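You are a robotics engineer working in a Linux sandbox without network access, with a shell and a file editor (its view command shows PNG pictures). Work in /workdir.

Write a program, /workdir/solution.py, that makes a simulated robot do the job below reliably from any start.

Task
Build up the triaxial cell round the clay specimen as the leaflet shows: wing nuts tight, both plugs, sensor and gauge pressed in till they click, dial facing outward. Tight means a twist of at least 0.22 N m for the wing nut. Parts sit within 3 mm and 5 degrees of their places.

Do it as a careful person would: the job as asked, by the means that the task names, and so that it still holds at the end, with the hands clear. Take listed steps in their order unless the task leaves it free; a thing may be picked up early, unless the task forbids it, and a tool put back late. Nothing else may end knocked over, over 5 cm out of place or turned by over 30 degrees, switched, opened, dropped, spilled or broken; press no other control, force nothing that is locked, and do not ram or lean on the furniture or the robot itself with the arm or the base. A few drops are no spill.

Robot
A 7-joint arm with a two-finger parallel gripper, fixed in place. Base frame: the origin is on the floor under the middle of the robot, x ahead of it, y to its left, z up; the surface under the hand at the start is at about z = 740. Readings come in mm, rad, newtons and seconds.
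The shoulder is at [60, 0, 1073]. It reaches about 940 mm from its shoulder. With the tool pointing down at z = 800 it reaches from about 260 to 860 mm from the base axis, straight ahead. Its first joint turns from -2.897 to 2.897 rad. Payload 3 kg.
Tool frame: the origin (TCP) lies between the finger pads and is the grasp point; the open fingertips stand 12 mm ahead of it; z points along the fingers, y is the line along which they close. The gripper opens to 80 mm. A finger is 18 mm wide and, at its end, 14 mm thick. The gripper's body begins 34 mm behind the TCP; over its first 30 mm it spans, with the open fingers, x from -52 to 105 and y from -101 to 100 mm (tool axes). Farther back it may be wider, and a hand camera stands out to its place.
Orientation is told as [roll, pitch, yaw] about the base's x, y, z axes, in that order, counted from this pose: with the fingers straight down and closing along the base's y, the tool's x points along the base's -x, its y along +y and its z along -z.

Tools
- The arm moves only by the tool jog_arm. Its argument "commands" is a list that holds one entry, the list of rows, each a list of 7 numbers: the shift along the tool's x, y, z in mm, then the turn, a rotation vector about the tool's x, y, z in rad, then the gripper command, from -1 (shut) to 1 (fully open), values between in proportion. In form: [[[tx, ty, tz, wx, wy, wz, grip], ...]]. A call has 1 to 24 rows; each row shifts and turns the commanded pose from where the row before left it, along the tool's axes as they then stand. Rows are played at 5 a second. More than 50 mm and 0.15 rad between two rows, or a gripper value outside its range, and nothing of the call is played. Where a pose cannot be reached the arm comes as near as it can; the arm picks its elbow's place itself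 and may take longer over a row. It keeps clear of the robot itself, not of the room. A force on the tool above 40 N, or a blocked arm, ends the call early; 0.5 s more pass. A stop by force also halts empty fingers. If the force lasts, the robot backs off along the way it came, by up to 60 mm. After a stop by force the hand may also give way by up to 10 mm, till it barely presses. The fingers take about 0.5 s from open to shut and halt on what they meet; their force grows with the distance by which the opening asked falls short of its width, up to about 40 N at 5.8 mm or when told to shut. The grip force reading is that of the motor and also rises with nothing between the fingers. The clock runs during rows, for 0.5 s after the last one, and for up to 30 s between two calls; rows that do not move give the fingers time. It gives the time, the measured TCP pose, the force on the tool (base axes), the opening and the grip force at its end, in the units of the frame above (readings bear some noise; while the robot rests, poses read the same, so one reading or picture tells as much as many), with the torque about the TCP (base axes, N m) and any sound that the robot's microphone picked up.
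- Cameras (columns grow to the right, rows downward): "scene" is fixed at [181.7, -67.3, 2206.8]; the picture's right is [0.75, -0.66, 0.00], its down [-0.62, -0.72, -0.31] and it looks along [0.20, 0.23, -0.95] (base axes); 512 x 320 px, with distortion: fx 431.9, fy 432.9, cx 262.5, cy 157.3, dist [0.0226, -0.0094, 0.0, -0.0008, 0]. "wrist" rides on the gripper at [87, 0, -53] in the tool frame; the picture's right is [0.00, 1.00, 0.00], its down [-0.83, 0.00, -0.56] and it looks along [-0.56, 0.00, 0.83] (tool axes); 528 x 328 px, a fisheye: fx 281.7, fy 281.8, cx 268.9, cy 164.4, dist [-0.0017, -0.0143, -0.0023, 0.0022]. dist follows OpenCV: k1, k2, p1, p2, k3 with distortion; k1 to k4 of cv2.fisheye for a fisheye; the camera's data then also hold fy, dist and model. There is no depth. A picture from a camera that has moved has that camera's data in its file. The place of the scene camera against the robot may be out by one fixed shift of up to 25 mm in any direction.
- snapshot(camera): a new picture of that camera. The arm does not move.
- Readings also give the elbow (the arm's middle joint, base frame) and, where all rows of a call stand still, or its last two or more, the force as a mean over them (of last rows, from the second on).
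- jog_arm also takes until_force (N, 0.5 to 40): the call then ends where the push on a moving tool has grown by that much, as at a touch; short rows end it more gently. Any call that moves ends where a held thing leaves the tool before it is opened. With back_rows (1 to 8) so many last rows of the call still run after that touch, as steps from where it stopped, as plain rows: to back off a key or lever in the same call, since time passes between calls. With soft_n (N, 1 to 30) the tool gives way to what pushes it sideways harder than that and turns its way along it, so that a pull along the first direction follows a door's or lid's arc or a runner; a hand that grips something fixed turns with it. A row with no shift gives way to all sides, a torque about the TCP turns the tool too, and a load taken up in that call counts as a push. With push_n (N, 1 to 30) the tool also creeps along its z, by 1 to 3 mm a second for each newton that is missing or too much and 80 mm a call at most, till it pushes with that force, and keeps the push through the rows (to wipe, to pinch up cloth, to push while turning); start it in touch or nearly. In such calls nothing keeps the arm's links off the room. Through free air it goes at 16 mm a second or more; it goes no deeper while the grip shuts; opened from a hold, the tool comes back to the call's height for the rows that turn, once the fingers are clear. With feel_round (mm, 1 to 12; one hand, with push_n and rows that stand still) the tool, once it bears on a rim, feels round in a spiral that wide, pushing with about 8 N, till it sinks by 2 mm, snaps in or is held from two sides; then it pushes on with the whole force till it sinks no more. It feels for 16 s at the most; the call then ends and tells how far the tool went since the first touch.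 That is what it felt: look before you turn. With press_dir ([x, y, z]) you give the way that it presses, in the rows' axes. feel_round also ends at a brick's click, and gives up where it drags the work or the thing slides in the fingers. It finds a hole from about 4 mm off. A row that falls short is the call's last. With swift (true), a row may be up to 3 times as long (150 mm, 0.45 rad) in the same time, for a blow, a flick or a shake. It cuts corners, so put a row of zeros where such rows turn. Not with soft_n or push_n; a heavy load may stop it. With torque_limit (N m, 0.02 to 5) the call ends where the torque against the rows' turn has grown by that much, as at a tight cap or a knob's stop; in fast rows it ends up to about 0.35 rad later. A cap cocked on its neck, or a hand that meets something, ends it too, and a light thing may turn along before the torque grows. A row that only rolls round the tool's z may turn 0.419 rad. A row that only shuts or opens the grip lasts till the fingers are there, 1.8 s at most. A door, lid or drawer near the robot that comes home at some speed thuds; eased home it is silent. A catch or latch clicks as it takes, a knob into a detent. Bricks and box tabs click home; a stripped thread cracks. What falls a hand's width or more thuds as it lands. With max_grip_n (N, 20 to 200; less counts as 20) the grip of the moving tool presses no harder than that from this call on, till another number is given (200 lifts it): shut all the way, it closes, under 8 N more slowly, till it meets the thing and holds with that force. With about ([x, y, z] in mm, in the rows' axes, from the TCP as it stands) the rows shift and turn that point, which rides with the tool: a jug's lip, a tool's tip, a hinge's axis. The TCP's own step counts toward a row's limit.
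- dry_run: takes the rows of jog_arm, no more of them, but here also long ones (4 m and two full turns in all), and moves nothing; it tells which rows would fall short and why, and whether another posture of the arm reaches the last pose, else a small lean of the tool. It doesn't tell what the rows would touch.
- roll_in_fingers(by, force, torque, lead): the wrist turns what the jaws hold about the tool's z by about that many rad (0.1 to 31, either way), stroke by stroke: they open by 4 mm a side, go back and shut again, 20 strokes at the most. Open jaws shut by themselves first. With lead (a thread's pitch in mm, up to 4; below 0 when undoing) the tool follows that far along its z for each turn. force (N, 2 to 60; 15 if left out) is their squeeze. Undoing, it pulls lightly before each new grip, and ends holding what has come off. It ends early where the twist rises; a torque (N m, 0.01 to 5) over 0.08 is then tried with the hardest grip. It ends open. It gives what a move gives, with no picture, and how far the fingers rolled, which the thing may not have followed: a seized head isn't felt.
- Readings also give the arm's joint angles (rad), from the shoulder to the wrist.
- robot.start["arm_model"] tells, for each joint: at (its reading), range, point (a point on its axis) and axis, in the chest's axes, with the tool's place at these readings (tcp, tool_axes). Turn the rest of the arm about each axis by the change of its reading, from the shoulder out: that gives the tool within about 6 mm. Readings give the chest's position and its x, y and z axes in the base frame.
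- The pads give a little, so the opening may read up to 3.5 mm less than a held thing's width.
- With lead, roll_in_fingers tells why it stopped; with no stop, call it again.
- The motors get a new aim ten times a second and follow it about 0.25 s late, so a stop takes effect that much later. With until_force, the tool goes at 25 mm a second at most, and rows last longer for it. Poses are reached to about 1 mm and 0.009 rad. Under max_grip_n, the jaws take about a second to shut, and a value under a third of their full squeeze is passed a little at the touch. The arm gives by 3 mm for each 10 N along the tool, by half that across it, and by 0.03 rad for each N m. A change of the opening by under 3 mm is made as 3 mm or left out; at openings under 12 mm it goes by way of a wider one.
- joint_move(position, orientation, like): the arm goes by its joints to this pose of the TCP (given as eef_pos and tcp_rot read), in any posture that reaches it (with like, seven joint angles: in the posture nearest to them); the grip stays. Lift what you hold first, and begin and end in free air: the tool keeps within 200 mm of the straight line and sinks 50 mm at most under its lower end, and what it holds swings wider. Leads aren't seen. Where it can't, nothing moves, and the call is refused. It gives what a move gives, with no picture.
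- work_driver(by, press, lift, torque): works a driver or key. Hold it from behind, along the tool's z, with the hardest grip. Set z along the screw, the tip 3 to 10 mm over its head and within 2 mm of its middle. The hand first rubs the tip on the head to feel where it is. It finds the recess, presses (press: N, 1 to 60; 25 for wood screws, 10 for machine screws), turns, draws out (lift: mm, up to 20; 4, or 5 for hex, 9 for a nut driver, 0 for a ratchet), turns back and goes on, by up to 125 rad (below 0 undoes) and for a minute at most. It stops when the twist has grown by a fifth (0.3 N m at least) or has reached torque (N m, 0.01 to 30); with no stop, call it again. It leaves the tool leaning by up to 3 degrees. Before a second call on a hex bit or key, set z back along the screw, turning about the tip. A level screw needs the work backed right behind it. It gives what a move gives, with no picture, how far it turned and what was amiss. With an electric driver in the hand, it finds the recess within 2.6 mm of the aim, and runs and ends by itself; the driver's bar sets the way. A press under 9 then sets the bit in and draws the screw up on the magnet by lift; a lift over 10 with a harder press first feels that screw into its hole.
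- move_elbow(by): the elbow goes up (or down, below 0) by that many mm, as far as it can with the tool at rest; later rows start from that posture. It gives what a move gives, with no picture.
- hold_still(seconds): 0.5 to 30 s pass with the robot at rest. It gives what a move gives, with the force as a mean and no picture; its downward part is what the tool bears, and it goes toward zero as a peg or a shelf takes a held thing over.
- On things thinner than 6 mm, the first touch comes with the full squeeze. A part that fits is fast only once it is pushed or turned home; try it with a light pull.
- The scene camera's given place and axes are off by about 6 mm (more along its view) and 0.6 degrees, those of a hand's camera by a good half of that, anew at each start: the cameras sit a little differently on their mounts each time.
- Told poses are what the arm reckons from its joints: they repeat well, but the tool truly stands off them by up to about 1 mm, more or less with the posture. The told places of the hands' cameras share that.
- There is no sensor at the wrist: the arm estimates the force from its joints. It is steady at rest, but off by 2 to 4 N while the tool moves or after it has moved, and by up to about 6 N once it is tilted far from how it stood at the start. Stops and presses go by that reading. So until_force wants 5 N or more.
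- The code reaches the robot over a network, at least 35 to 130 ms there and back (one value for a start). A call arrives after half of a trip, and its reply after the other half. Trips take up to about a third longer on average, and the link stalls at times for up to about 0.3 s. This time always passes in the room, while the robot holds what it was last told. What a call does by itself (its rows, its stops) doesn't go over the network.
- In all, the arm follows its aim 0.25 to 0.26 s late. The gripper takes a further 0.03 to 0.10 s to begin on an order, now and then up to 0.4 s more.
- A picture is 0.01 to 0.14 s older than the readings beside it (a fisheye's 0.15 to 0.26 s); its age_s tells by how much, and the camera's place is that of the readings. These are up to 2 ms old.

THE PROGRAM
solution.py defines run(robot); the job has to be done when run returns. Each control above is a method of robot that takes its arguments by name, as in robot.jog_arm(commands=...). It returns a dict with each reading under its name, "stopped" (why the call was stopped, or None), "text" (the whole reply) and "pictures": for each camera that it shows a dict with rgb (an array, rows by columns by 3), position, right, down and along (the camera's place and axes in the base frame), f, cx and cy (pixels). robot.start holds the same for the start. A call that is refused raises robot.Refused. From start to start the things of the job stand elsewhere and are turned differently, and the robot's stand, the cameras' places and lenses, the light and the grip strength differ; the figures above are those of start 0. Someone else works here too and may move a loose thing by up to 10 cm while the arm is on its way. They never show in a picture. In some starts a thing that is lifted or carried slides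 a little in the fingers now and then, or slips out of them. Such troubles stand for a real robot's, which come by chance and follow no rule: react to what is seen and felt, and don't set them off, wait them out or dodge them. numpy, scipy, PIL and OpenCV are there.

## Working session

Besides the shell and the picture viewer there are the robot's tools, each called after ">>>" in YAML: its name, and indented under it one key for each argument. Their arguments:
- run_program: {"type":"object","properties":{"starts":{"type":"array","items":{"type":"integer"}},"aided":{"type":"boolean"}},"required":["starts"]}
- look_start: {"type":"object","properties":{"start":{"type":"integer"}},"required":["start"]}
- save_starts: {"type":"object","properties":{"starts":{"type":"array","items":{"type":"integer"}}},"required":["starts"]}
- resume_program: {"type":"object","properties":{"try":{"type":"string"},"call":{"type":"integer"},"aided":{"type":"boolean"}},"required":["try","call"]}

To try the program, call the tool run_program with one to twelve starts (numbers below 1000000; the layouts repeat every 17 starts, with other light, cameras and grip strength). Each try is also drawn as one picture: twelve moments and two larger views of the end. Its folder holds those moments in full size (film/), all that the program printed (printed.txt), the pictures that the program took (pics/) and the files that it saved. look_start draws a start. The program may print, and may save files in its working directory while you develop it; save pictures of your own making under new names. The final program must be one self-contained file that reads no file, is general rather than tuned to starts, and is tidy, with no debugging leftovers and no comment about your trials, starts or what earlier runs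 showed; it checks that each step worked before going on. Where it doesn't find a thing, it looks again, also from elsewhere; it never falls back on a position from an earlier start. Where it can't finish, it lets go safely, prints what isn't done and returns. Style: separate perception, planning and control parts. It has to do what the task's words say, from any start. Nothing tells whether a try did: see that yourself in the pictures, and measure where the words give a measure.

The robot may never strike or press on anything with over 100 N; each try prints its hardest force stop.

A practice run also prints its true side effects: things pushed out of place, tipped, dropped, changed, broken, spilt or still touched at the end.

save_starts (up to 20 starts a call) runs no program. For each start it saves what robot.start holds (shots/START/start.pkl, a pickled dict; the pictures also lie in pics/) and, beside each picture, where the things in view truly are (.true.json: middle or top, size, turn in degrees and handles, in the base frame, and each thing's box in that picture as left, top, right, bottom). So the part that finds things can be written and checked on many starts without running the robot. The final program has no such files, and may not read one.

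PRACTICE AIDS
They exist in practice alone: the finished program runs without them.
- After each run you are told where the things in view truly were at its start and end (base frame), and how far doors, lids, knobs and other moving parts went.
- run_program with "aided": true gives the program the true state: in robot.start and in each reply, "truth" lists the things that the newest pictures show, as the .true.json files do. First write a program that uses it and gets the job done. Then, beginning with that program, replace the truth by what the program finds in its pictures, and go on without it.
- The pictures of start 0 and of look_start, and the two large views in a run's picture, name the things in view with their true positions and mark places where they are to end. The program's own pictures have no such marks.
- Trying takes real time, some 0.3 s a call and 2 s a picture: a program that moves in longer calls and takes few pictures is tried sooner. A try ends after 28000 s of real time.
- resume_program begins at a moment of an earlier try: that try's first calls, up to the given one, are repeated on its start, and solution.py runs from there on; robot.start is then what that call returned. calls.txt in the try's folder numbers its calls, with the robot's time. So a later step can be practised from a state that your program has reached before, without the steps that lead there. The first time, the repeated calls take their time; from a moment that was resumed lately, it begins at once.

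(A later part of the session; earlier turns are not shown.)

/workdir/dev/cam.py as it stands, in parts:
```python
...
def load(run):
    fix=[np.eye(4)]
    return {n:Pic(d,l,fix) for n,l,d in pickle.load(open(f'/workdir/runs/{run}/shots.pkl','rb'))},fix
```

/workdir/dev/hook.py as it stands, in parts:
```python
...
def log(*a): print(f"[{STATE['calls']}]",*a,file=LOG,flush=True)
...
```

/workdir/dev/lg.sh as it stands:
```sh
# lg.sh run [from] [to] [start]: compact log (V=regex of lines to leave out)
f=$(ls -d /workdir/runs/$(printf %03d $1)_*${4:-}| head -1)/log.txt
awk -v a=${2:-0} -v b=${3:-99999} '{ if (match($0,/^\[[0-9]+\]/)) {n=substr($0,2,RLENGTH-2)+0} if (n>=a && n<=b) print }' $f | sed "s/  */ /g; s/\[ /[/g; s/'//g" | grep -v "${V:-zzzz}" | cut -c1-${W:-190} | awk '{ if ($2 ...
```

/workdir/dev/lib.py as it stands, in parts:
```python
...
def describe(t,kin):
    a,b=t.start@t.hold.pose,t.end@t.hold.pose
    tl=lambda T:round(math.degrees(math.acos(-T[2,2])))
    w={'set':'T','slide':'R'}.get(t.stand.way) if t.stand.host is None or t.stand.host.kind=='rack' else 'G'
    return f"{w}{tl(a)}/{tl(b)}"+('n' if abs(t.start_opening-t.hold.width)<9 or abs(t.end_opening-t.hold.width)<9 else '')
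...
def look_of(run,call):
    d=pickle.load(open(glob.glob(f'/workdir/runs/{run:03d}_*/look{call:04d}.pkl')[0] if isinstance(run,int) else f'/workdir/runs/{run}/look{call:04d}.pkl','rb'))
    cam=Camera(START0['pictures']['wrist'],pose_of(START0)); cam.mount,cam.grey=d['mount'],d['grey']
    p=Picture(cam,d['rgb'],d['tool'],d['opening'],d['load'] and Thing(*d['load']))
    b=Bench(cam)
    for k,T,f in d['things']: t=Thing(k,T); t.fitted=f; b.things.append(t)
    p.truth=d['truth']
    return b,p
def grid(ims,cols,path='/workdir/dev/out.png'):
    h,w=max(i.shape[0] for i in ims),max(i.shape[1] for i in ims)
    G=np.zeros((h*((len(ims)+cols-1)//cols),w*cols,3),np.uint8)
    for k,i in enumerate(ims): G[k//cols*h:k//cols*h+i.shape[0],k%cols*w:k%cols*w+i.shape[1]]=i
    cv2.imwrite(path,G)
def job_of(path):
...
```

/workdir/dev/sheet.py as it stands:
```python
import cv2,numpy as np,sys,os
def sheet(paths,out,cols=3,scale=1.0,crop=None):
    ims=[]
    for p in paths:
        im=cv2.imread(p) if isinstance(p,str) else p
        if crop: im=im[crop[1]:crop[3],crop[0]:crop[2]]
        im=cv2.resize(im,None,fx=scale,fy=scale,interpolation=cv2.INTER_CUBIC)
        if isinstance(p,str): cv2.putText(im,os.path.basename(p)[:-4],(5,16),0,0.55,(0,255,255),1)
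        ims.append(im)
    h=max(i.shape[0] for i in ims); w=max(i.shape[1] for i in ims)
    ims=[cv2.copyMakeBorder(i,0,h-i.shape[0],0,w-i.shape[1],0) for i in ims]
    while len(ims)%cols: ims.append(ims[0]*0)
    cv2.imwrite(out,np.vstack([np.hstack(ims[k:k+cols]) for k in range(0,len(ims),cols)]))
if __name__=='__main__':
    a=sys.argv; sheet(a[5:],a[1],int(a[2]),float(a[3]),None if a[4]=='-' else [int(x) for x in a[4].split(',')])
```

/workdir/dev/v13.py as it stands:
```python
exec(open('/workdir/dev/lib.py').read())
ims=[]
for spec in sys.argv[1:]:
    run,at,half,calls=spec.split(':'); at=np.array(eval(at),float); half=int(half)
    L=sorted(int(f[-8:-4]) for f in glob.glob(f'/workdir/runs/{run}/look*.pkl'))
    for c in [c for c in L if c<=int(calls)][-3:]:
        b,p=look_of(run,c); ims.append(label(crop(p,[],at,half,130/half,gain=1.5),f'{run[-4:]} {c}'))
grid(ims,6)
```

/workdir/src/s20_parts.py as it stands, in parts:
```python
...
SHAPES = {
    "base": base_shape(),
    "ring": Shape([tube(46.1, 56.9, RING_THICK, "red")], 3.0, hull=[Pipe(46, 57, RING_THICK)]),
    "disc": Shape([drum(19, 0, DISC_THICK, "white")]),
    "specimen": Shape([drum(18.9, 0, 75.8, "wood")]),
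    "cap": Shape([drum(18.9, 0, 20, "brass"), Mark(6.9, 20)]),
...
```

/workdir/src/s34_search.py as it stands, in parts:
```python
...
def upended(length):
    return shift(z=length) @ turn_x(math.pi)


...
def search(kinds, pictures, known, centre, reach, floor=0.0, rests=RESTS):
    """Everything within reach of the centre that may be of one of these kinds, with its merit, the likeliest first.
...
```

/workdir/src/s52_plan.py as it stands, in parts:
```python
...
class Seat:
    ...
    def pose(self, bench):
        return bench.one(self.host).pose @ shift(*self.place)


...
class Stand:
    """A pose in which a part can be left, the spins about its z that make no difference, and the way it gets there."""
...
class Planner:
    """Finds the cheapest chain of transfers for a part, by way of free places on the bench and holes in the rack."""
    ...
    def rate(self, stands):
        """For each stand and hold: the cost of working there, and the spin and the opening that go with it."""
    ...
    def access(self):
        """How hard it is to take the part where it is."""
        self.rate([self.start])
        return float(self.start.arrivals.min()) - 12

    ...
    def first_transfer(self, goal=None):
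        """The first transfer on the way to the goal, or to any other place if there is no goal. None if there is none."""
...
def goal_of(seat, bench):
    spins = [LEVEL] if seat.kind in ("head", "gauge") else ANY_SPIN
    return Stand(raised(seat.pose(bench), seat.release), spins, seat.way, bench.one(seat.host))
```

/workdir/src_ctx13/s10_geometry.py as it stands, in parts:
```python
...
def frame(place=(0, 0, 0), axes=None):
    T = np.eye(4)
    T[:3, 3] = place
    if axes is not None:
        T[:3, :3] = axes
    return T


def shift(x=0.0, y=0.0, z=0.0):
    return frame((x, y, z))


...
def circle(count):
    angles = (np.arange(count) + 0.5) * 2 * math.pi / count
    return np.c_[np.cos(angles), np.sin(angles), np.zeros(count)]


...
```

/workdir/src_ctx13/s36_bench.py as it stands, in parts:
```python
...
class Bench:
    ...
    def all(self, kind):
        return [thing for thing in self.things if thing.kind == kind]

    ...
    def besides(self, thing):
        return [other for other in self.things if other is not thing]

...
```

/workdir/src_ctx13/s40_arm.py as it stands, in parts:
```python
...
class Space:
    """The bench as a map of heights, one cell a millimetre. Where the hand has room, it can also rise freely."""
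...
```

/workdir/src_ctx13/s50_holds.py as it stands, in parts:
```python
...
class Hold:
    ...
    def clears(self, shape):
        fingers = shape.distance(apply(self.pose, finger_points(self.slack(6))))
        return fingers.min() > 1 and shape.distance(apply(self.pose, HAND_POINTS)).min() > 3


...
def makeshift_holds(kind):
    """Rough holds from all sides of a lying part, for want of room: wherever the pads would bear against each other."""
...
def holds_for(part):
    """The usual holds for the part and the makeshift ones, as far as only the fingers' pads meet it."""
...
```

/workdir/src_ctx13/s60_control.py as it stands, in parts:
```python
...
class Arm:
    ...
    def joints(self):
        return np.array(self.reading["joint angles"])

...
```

```bash
cd /workdir; sed -n '/^ *36[6-9] /p;/^ *37[01] /p' runs/046_start112/calls.txt | cut -c1-200; python3 - <<'E'
import pickle
def J(run):
    f=open(f'/workdir/runs/{run}/joints.pkl','rb'); out=[]
    while True:
        try: out.append(pickle.load(f))
        except EOFError: return out
for x in J('046_start112'):
    if 366<=x[0]<=371: print(x[0],len(x[2]),x[3],x[4],x[6] and x[6][:60])
E
V="confirm\|in hand" N=45 W=150 bash dev/lg.sh 46 560 960 110
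```

```text
366 540.0 s jog_arm
367 541.4 s jog_arm
368 542.4 s jog_arm
369 543.1 s jog_arm
370 545.4 s jog_arm
371 546.8 s jog_arm
366 15 [592.5, -89.5, 939.5] [0.002, 0.0, 0.529] None
367 3 [592.6, -89.4, 939.5] [0.002, -0.002, 0.529] None
368 2 [592.5, -89.5, 946.5] [0.002, -0.002, 0.529] None
369 1 [592.6, -89.5, 942.3] [0.002, -0.002, 0.529] None
370 13 [592.9, -89.3, 929.1] [0.002, -0.002, 0.529] stopped in row 9: the force on the tool changed by as much a
371 4 [592.5, -89.4, 958.9] [0.002, 0.0, 0.529] None
 | L0.6 [-0.-0.2] | L-0.5 [0.1-0.3] | L-7.0 [0.0.3]
[597] RUN DOWN True 0.6
[597] SITS True [-0.7 -0.2 0.6]
[597] CHECKPOINT wing nut 1 t 966.0 cpu 238
[597] PICK nut [720.3 324. 749.5] cost 45 tilt 15 15 -> set None w 38 False 49.0 | L-0.3 [0.6-0.2]
[611] jog_ max_grip_n=200.0 [724.4 315.6 754.9] F [-0.1, 2.3, 0.7] w 0.0 [stopped in row 3: the held thing left the tool]
[612] TROUBLE pick the fingers did not get the nut
[612] LOSE nut [720.1 324. 749.5]
[613] SEEK LOST nut [720.1 324. 740. ]
[642] adopt nut [670. 303.7 749.5] (array([670.2, 303.2, 749.5]), np.float64(1.55), [0.29, 0.96, -0.0], TB [-0.2 -0.2 -0.5] t90 y-148) 
[642] found [670.2 303.2 749.5] 1.55 TB [-0.2 -0.2 -0.5] t90 y-148
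[642] PICK nut [670.2 303.2 749.5] cost 47 tilt 30 30 -> set None w 14 False 25.0
[646] move by=300 [681.7 320.2 898.8] F [-0.4, 2.9, 0.6] w 79.9 [out of reach, approached as far as the arm can: row 1]
[646] ELBOW -0.531 -0.457 | L0.6 [-0.0.4]
[658] TROUBLE pick the fingers did not get the nut
[658] LOSE nut [669.9 303.2 749.5]
[659] SEEK LOST nut [669.9 303.2 740. ]
[689] adopt nut [675.8 289.1 749.5] (array([675.4, 289.2, 749.5]), np.float64(1.62), [0.22, 0.98, 0.02], TB [-0.4 -0.2 -0.5] t90 y157) 
[689] found [675.4 289.2 749.5] 1.62 TB [-0.4 -0.2 -0.5] t90 y157
[689] PICK nut [675.4 289.2 749.5] cost 52 tilt 32 32 -> set None w 14 False 25.0 | L-0.2 [-0.0.1]
[704] TROUBLE pick the fingers did not get the nut
[704] LOSE nut [674.9 289.3 749.5]
[705] SEEK LOST nut [674.9 289.3 740. ]
[735] adopt nut [668.8 297.5 749.5] (array([668.9, 297.6, 749.6]), np.float64(1.43), [-0.22, 0.97, 0.1], TB [0.1 -0.6 -0.6] t90 y129) 
[735] found [668.9 297.6 749.6] 1.43 TB [0.1 -0.6 -0.6] t90 y129
[735] PICK nut [668.9 297.6 749.6] cost 56 tilt 21 21 -> set None w 14 False 20.0
[744] picked False 79.9
[744] LOOK ROUND [668.8 297.1 749.3]
[758] WORK LOOSE nut [668.9 296.7 749.3] | L-0.5 [0.20.4]
[765] LOSE nut [668.9 296.7 749.3]
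[766] SEEK LOST nut [668.9 296.7 740. ]
[795] adopt nut [676.2 297.1 748.2] (array([676.3, 297. , 749.1]), np.float64(1.48), [0.01, 0.89, -0.46], TB [-0.3 -0. -1.1] t119 y125) 
[795] found [676.3 297. 749.1] 1.48 TB [-0.3 -0. -1.1] t119 y125
[795] PICK nut [676.3 297. 749.1] cost 72 tilt 30 30 -> set None w 44 False 55.0
[799] move by=300 [679.9 299.4 920.2] F [-1.6, 4.0, 0.7] w 79.9 [out of reach, approached as far as the arm can: row 1]
[799] ELBOW -0.449 -0.251 | L0.3 [-0.-0.]
[810] TROUBLE pick the fingers did not get the nut
[810] LOSE nut [676.4 297. 749.1]
[811] SEEK LOST nut [676.4 297. 740. ]
[841] adopt nut [682.9 283.2 749.5] (array([682.7, 283.5, 749. ]), np.float64(1.54), [0.25, 0.97, 0.02], TB [0.3 -0.5 -0. ] t90 y114) 
[841] found [682.7 283.5 749. ] 1.54 TB [0.3 -0.5 -0. ] t90 y114
[841] PICK nut [682.7 283.5 749. ] cost 51 tilt 30 30 -> set None w 46 False 57.0
[846] move by=300 [689.5 288.1 920.5] F [-0.3, 3.1, -0.6] w 79.9 [out of reach, approached as far as the arm can: row 1]
[846] ELBOW 0.592 0.253
[848] join [689.9 287.1 980.1] F [-1.9, 2.2, -0.5] w 79.9 [] | L-0.3 [-0.9-0.2]
```

```bash
cd /workdir; grep -nE "ASIDE|aside|PICK|survey miss" runs/046_start110/log.txt | sed "s/  */ /g" | cut -c1-150 | head -22 | tail -15;  grep -E "PICK nut|ASIDE" runs/039_start76/log.txt | head -5 | cut -c1-130; python3 - <<'E'
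exec(open('/workdir/dev/lib.py').read())
L=sorted(int(f[-8:-4]) for f in glob.glob('/workdir/runs/046_start110/look*.pkl'))
cs=[c for c in L if 597<c<643]; print(cs)
ims=[np.clip(look_of('046_start110',c)[1].rgb[:,:,::-1]*1.3,0,255).astype(np.uint8) for c in (cs[1],cs[3],cs[-1])]
grid(ims,3)
E
```

```text
97:[330] PICK ball [755.5 -1.6 747. ] cost 12 tilt 0 0 -> drop base w 14.0 True 25.0
110:[367] PICK wall [608.8 601.6 812.5] cost 14 tilt 16 16 -> slide base w 66.3 True 50.9
119:[405] PICK wall [657.8 617.1 812.5] cost 15 tilt 24 24 -> slide base w 66.3 True 50.9
133:[443] PICK head [279.2 732.4 763. ] cost 12 tilt 0 0 -> slide base w 32.0 True 43.0
148:[480] PICK nut [442.7 247.3 749.5] cost 27 tilt 15 47 -> set None w 45.6 False 56.6
151:[485] PICK nut [438.6 248.3 748.2] cost 39 tilt 0 30 -> set None w 45.6 False 56.6
155:[493] PICK nut [442.6 247.9 749.5] cost 27 tilt 15 47 -> set None w 45.6 False 56.6
163:[520] PICK nut [510. 150. 751.9] cost 12 tilt 0 0 -> screw head w 19.0 True 30.0
182:[597] PICK nut [720.3 324. 749.5] cost 45 tilt 15 15 -> set None w 38 False 49.0
194:[642] PICK nut [670.2 303.2 749.5] cost 47 tilt 30 30 -> set None w 14 False 25.0
208:[689] PICK nut [675.4 289.2 749.5] cost 52 tilt 32 32 -> set None w 14 False 25.0
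220:[735] PICK nut [668.9 297.6 749.6] cost 56 tilt 21 21 -> set None w 14 False 20.0
238:[795] PICK nut [676.3 297. 749.1] cost 72 tilt 30 30 -> set None w 44 False 55.0
251:[841] PICK nut [682.7 283.5 749. ] cost 51 tilt 30 30 -> set None w 46 False 57.0
266:[892] PICK nut [687.5 271.7 749. ] cost 51 tilt 30 30 -> set None w 15 False 26.0
[385] PICK nut [442.9 247.4 749.5] cost 27 tilt 15 47 -> set None w 45.6 False 56.6
[411] PICK nut [450.  180.  751.9] cost 12 tilt 0 0 -> screw head w 19.0 True 30.0
[490] PICK nut [738.3  41.7 749.5] cost 26 tilt 15 47 -> set None w 45.6 False 56.6
[517] PICK nut [450.  180.  751.9] cost 12 tilt 0 0 -> screw head w 19.0 True 30.0
[595] PICK nut [558.4  97.7 749.5] cost 26 tilt 15 47 -> set None w 45.6 False 56.6
[602, 605, 618, 622, 626, 630, 634, 638, 642]
```

View /workdir/dev/out.png

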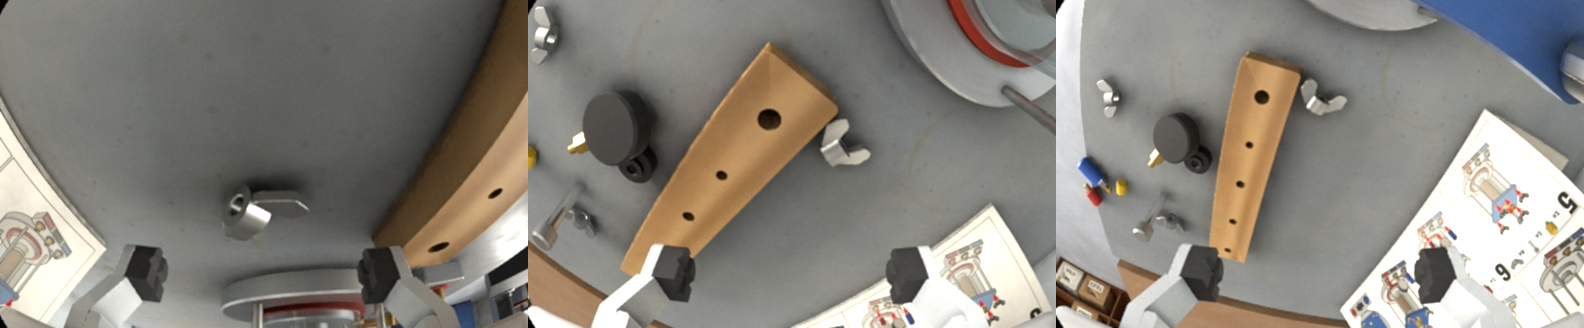

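```bash
cd /workdir; grep -E "DRAGGED" runs/046_start2006/log.txt; cat > dev/picks.py <<'E'
import glob,re,collections,sys
S=collections.defaultdict(collections.Counter)
for run in sorted(glob.glob('/workdir/runs/03[7-9]_*')+glob.glob('/workdir/runs/0[4-9]?_*')):
    if len(sys.argv)>1 and run.split('/')[-1]<sys.argv[1]: continue
    try: L=open(run+'/log.txt').read().split('\n')
    except: continue
    I=[i for i,l in enumerate(L) if ' PICK ' in l]+[len(L)]
    for a,b in zip(I,I[1:]):
        m=re.search(r'PICK ([a-z ]+) \[(.*?)\] cost (\d+) tilt (\d+) (\d+) -> (\w+) (\w+) w ([\d.]+) (\w+)',L[a])
        if not m: continue
        T=' '.join(L[a:b]); kind,w=m.group(1),float(m.group(8))
        if 'picked False' in T or 'is not where' in T.split('picked')[0] or 'forced' in T: continue
        r='miss' if 'did not get' in T.split('picked')[0] else 'blocked' if 'in the way of the fingers' in T.split('picked')[0] else 'slip' if 'slipped' in T else 'nogo' if 'does not go in' in T or 'come to rest' in T else 'ok' if 'picked True' in T else 'other'
        t=re.findall(r'confirm '+kind+r'.*? t(\d+)',T.split('picked')[0]); t=int(t[-1]) if t else -1
        S[kind,w,m.group(9)[0],('up' if t<30 else 'tip' if t>105 else '') if kind=='nut' else m.group(6) if m.group(9)=='True' and kind in('gauge','sensor','red plug','vent plug') else ''][r]+=1
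for k in sorted(S): print(*k,dict(S[k]),end='; ')
E
python3 dev/picks.py; echo; V="confirm\|in hand\|ELBOW\|move by" N=42 W=140 bash dev/lg.sh 46 545 1080 117 | grep -v "LOSE\|SEEK\|SITS\|RUN DOWN\|found"
```

```text
[176] DRAGGED nut [801.4 122.1 749.5] [19.9  3.3  0.3]
[213] DRAGGED gauge [453.1 249.3 751. ] [-9.6 -1.6  0. ]
[250] DRAGGED red plug [637.8 313.  750. ] [-0.6 -2.3 -0. ]
[288] DRAGGED sensor [578.4 263.8 751. ] [-39.3  -1.1   0. ]
ball 14.0 T  {'ok': 40, 'miss': 1}; cap 38.0 T  {'ok': 43, 'slip': 1}; disc 38.0 T  {'ok': 98, 'nogo': 2, 'miss': 2, 'slip': 2}; gauge 50.0 F  {'ok': 8, 'blocked': 2}; gauge 50.0 T press {'ok': 42, 'slip': 2, 'nogo': 1}; gauge 50.0 T set {'ok': 7}; gauge 50.0 T slide {'ok': 38, 'nogo': 1, 'other': 2, 'slip': 1}; head 32.0 T  {'ok': 38, 'slip': 7}; nut 14.0 F  {'ok': 3, 'miss': 2}; nut 15.0 F  {'ok': 3}; nut 19.0 F up {'ok': 1}; nut 19.0 T up {'ok': 130, 'slip': 8}; nut 34.0 F  {'miss': 1}; nut 38.0 F  {'slip': 2, 'ok': 3, 'miss': 6}; nut 38.0 F up {'other': 3}; nut 44.0 F tip {'miss': 1}; nut 45.6 F  {'ok': 141, 'nogo': 1, 'slip': 12, 'blocked': 8, 'miss': 6}; nut 45.6 F tip {'ok': 7, 'miss': 1, 'slip': 1}; nut 45.6 F up {'miss': 1, 'other': 12}; nut 46.0 F  {'ok': 14, 'slip': 1, 'miss': 4}; nut 46.0 F up {'other': 1}; ram 22.0 T  {'ok': 27, 'slip': 1, 'miss': 1}; red plug 19.0 T press {'nogo': 1, 'ok': 18}; red plug 19.0 T set {'ok': 4}; red plug 19.0 T slide {'ok': 3}; red plug 20.0 F  {'ok': 2}; red plug 20.0 T press {'ok': 24, 'nogo': 1, 'blocked': 4}; red plug 20.0 T set {'ok': 9}; red plug 20.0 T slide {'ok': 2}; red plug 23.0 F  {'miss': 1}; red plug 27.0 F  {'ok': 1}; red plug 30.0 F  {'ok': 5, 'blocked': 1}; red plug 35.0 F  {'ok': 8}; red plug 37.0 F  {'ok': 3}; ring 64.3 T  {'ok': 52}; sensor 15.0 F  {'ok': 1}; sensor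 22.0 F  {'ok': 4}; sensor 22.0 T press {'ok': 39, 'blocked': 1, 'slip': 1, 'nogo': 1}; sensor 22.0 T set {'ok': 8}; sensor 22.0 T slide {'ok': 1}; sensor 23.0 F  {'ok': 1}; sensor 62.0 F  {'nogo': 1, 'ok': 3, 'blocked': 1}; sensor 63.0 F  {'ok': 6}; specimen 38.0 T  {'ok': 59, 'slip': 2}; specimen 46.0 F  {'nogo': 1}; vent plug 16.0 F  {'ok': 1}; vent plug 16.0 T press {'ok': 34, 'nogo': 2}; vent plug 16.0 T set {'ok': 9}; vent plug 16.0 T slide {'ok': 2}; vent plug 24.0 F  {'ok': 8}; vent plug 26.0 F  {'ok': 1}; wall 66.3 T  {'ok': 40, 'nogo': 25}; 
 | L0.1 [0.20.1]
[551] PICK nut [330. 600. 749.5] cost 26 tilt 15 47 -> set None w 45.6 False 56.6
[557] picked False 79.8
[557] PICK nut [326.7 601.4 749.2] cost 26 tilt 15 52 -> set None w 45.6 False 56.6 | L0.3 [-0.10.3]
[572] TROUBLE pick the fingers did not get the nut
[602] adopt nut [319.9 622.4 749.5] (array([320.7, 622.8, 748.5]), np.float64(1.37), [0.32, 0.94, -0.1], TB [-0.7 0.2 0.5] t90 y132) 
[602] PICK nut [320.7 622.8 748.5] cost 26 tilt 15 55 -> set None w 45.6 False 56.6 | L0.6 [0.20.
[617] picked True 43.0 | L-1.9 [0.30.4]
[628] PICK nut [330. 600. 751.9] cost 12 tilt 0 0 -> screw head w 19.0 True 30.0 | L0.3 [0.30.6]
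[642] picked True 18.0 | L3.2 [0.20.1] | L1.4 [-0.4-0.3] | L0.6 [0.1-0.1] | L0.1 [-0.20.2] | L-6.8 [0.10.3]
[704] CHECKPOINT wing nut 1 t 1211.5 cpu 328
[704] PICK nut [651.2 -37.4 749.5] cost 26 tilt 30 32 -> set None w 45.6 False 56.6 | L0.2 [-0.3-0.3]
[719] picked True 44.5 | L0.3 [0.2-0.2]
[731] PICK nut [615. -30. 751.9] cost 12 tilt 0 0 -> screw head w 19.0 True 30.0 | L0.2 [-0.70.1]
[745] picked True 18.0 | L3.6 [0.2-0.4] | L1.6 [0.1-0.3] | L0.8 [-0.2-0.1] | L-0.1 [0.10.2] | L-7.3 [0.2-0.1]
[810] CHECKPOINT wing nut 2 t 1398.5 cpu 341
[810] PICK nut [429.5 257.3 749.5] cost 28 tilt 15 47 -> set None w 45.6 False 56.6 | L0.2 [0.70.
[825] picked True 44.8
[827] jog_ [513. 259.3 808.1] F [-0.6, -1.5, 0.0] w 0.0 [stopped in row 8: the held thing left the tool]
[827] TROUBLE place the part slipped out of the fingers
[857] adopt nut [506. 293.6 749.5] (array([506.8, 293. , 750. ]), np.float64(1.47), [-0.28, 0.96, -0.03], TB [0.2 1. -1. ] t90 y-22) 
[857] PICK nut [506.8 293. 750. ] cost 44 tilt 26 26 -> set None w 46 False 57.0 | L-0.4 [-0.30.2]
[872] TROUBLE pick the fingers did not get the nut
[902] adopt nut [504.7 303.7 749.5] (array([504.6, 303.6, 749.5]), np.float64(1.27), [-0.0, 1.0, -0.0], TB [0.4 0.4 -0.5] t90 y-45) 
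[902] PICK nut [504.6 303.6 749.5] cost 46 tilt 30 30 -> set None w 38 False 49.0
[907] picked False 79.8
[907] PICK nut [504.5 303.3 749.5] cost 46 tilt 30 30 -> set None w 38 False 49.0 | L-0.4 [-0.3-0.
[922] picked True 35.2
[925] jog_ [669.4 34.2 802.3] F [0.0, 1.3, -1.8] w 0.0 [stopped in row 6: the held thing left the tool]
```

```bash
cd /workdir; grep -E "PICK nut \[7[12]" runs/039_start76/log.txt runs/0*_start59/log.txt | cut -c1-130; V="confirm\|in hand\|ELBOW\|move by" N=60 W=140 bash dev/lg.sh 46 925 1400 117 | grep  "adopt\|SEEK\|PICK"; python3 dev/v13.py 046_start117:691,25,752:50:943 046_start117:691,25,752:50:955
```

```text
runs/039_start76/log.txt:[700] PICK nut [720.5 323.6 749.5] cost 45 tilt 15 15 -> set None w 38 False 49.0
runs/039_start76/log.txt:[745] PICK nut [718.2 314.  748.5] cost 45 tilt 15 15 -> set None w 38 False 49.0
runs/036_start59/log.txt:[502] PICK nut [719.4 323.6 749.5] cost 47 tilt 30 30 -> set None w 14 False 25.0
runs/036_start59/log.txt:[507] PICK nut [720.1 323.7 751. ] cost 44 tilt 17 22 -> set None w 46 False 57.0
runs/036_start59/log.txt:[513] PICK nut [719.9 323.6 749.5] cost 47 tilt 30 30 -> set None w 14 False 25.0
runs/038_start59/log.txt:[685] PICK nut [720.2 323.3 749.5] cost 45 tilt 15 15 -> set None w 38 False 49.0
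[926] SEEK LOST nut [669.4 34.2 740. ]
[955] adopt nut [694.2 25. 748.2] None TB [-3.2 -0. 3.8] t180 y105
[967] adopt nut [591.3 104.7 772.2] None TB [-44.3 -40.7 -23.2] t90 y-57
[979] adopt nut [768.3 94. 772.2] None TB [-77.3 -69. -20.2] t180 y105
[979] PICK nut [546.4 63.4 749.5] cost 26 tilt 15 47 -> set None w 45.6 False 56.6 | L0.3 [0.40.3]
[1006] PICK nut [495. 150. 751.9] cost 12 tilt 0 0 -> screw head w 19.0 True 30.0 | L-0.3 [0.2-0.1]
[1086] SEEK nut
[1086] SEEK LOST nut [669.4 34.2 740. ]
[1115] adopt nut [694.2 24.8 748.2] None TB [-3.2 0.2 3.8] t180 y105
[1127] adopt nut [591.2 104.3 772.2] None TB [99.8 -79.3 -20.2] t180 y105
[1139] adopt nut [767.6 94. 772.2] None TB [-76.6 -69. -20.2] t180 y105
[1341] adopt nut [134.5 330.1 748.2] None TB [301.5 59.9 188.8] t0 y-103
[1353] adopt nut [604. 441.4 749.5] None TB [-25. -5.4 186.5] t0 y-177
[1365] adopt nut [611.9 495.3 771.5] None TB [-32.9 -59.3 164.5] t0 y-177
```

View /workdir/dev/out.png

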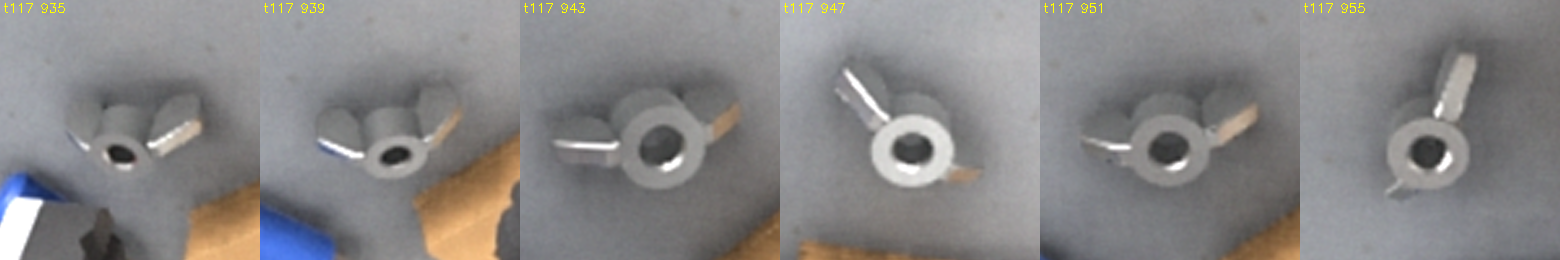

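```bash
cd /workdir; free -m | head -2; cat > dev/t46.py <<'E'
exec(open('/workdir/dev/lib.py').read())
for h in makeshift_holds('nut')[::2]:
    if abs(h.pose[2,2])<0.01 and abs(h.pose[0,2])<0.01: print(h.width,round(math.degrees(math.atan2(h.pose[2,1],h.pose[0,1]))),h.pose[:3,3].round(1),round(h.cost,1),h.clears(SHAPES['nut']),end=' | ')
print()
j=job_of('046_start110/cp597.pkl'); b=j.bench; t=min(b.all('nut'),key=lambda t:np.linalg.norm(t.middle-(720,324,750)))
t0=time.time(); pl=Planner(Space(j.kinematics,b.besides(t)),b,t); print(pl.access(),time.time()-t0)
o=np.argsort(pl.start.arrivals)[:8]; print([(pl.holds[k].width,round(pl.start.arrivals[k]-12,1)) for k in o])
pl.holds=holds_for(t)[0]
for L in (20,40,60):
    S=[Stand(frame(L*w)@t.pose,pl.start.spins) for w in circle(16)]; t0=time.time(); pl.rate(S); print(L,np.array([s.arrivals.min()-12 for s in S]).round(0),round(time.time()-t0,1))
t.pose=shift(691,25,740)@upended(23.8); pl=Planner(Space(j.kinematics,b.besides(t)),b,t); tr=pl.first_transfer(goal_of(j.seats[9],b)); print(tr and (describe(tr,j.kinematics),round(tr.cost),tr.hold.width,tr.hold.pose[:3,3],tr.end[2,:3]))
E
python3 dev/t46.py
```

```text
               total        used        free      shared  buff/cache   available
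Mem:            3984         408        3431          13         428        3576
46 180 [ 0.  -3.7  7.8] 4.4 True | 46 180 [ 0.  -3.7 11.9] 4.0 True | 46 180 [ 0.  -3.7 16. ] 4.4 True | 46 180 [ 0.  -3.7 20.1] 5.0 True | 45 180 [ 0.  -3.7 24.1] 5.8 True | 45 180 [ 0.  -3.7 28.2] 7.4 True | 45 165 [-2.8 -3.7  8.4] 9.9 True | 46 165 [-1.1 -3.7 12.2] 4.8 True | 46 165 [-0.  -3.7 16.1] 5.2 True | 46 165 [ 1.  -3.7 20.1] 5.6 True | 46 165 [ 2.2 -3.7 24. ] 9.4 True | 11 165 [19.4 -3.7 27.8] 9.1 True | 38 150 [-10.3  -3.7   3.7] 9.0 True | 40 150 [-7.7 -3.7  6.9] 9.3 True | 41 150 [-5.1 -3.7 10.1] 9.7 True | 43 150 [-2.5 -3.7 13.3] 10.5 True | 44 150 [ 0.  -3.7 16.6] 10.5 True | 14 150 [18.9 -3.7 19.8] 7.8 True | 14 150 [20.9 -3.7 23.4] 10.8 True | 38 135 [-8.4 -3.7  8.7] 6.3 True | 38 135 [-5.5 -3.7 11.6] 6.0 True | 38 135 [-2.5 -3.7 14.4] 6.1 True | 15 135 [14.6 -3.7 14.6] 5.3 True | 15 135 [17.5 -3.7 17.5] 5.7 True | 15 135 [20.3 -3.7 20.4] 6.1 True | 27 120 [-20.9  -3.7   7.3] 12.2 True | 30 120 [-16.8  -3.7   8.4] 12.1 True | 32 120 [-12.7  -3.7   9.4] 13.3 True | 34 120 [-8.6 -3.7 10.4] 13.8 True | 35 120 [-4.8 -3.7 12.1] 10.6 True | 33 120 [-0.7 -3.7 13.2] 15.0 True | 16 120 [20.  -3.7 18. ] 11.1 True | 27 105 [-16.6  -3.7  10.7] 11.8 True | 20 105 [16.4 -3.7 13.7] 15.6 True | 18 105 [20.1 -3.7 15.6] 12.2 True | 24 90 [-16.3  -3.7  11.9] 11.1 True | 24 90 [-12.2  -3.7  11.9] 11.1 True | 23 90 [-8.2 -3.7 11.7] 9.1 True | 23 90 [ 8.2 -3.7 11.7] 9.1 True | 24 90 [12.2 -3.7 11.9] 11.1 True | 24 90 [16.3 -3.7 11.9] 11.1 True | 18 75 [-20.1  -3.7  15.6] 12.2 True | 20 75 [-16.4  -3.7  13.7] 15.6 True | 27 75 [16.6 -3.7 10.7] 11.7 True | 16 60 [-20.   -3.7  18. ] 11.1 True | 33 60 [ 0.7 -3.7 13.2] 15.0 True | 35 60 [ 4.8 -3.7 12.1] 10.6 True | 34 60 [ 8.6 -3.7 10.4] 13.9 True |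 32 60 [12.7 -3.7  9.4] 13.4 True | 30 60 [16.8 -3.7  8.4] 12.2 True | 27 60 [20.9 -3.7  7.3] 12.0 True | 15 45 [-20.3  -3.7  20.4] 6.1 True | 15 45 [-17.5  -3.7  17.5] 5.7 True | 15 45 [-14.6  -3.7  14.6] 5.3 True | 38 45 [ 2.5 -3.7 14.4] 6.1 True | 38 45 [ 5.5 -3.7 11.6] 5.9 True | 38 45 [ 8.4 -3.7  8.7] 6.3 True | 14 30 [-20.9  -3.7  23.4] 10.8 True | 14 30 [-18.9  -3.7  19.8] 7.8 True | 44 30 [-0.  -3.7 16.6] 10.5 True | 43 30 [ 2.5 -3.7 13.3] 10.5 True | 41 30 [ 5.1 -3.7 10.1] 9.7 True | 40 30 [ 7.7 -3.7  6.9] 9.3 True | 38 30 [10.3 -3.7  3.7] 9.0 True | 11 15 [-19.4  -3.7  27.8] 9.1 True | 46 15 [-2.2 -3.7 24. ] 9.4 True | 46 15 [-1.  -3.7 20.1] 5.6 True | 46 15 [ 0.  -3.7 16.1] 5.2 True | 46 15 [ 1.1 -3.7 12.2] 4.8 True | 45 15 [ 2.8 -3.7  8.4] 9.9 True | 
6.664043415169758 0.5607330799102783
[(38, np.float64(6.7)), (38, np.float64(6.7)), (38, np.float64(6.7)), (38, np.float64(6.7)), (15, np.float64(7.6)), (15, np.float64(7.6)), (15, np.float64(7.6)), (15, np.float64(7.6))]
20 [inf inf inf inf inf inf inf inf inf inf inf inf inf inf inf  9.] 0.1
40 [inf inf inf inf inf inf inf inf inf inf inf inf  1.  4. inf inf] 0.1
60 [inf inf inf inf inf inf inf inf inf inf inf inf inf  6. inf inf] 0.1
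None
```

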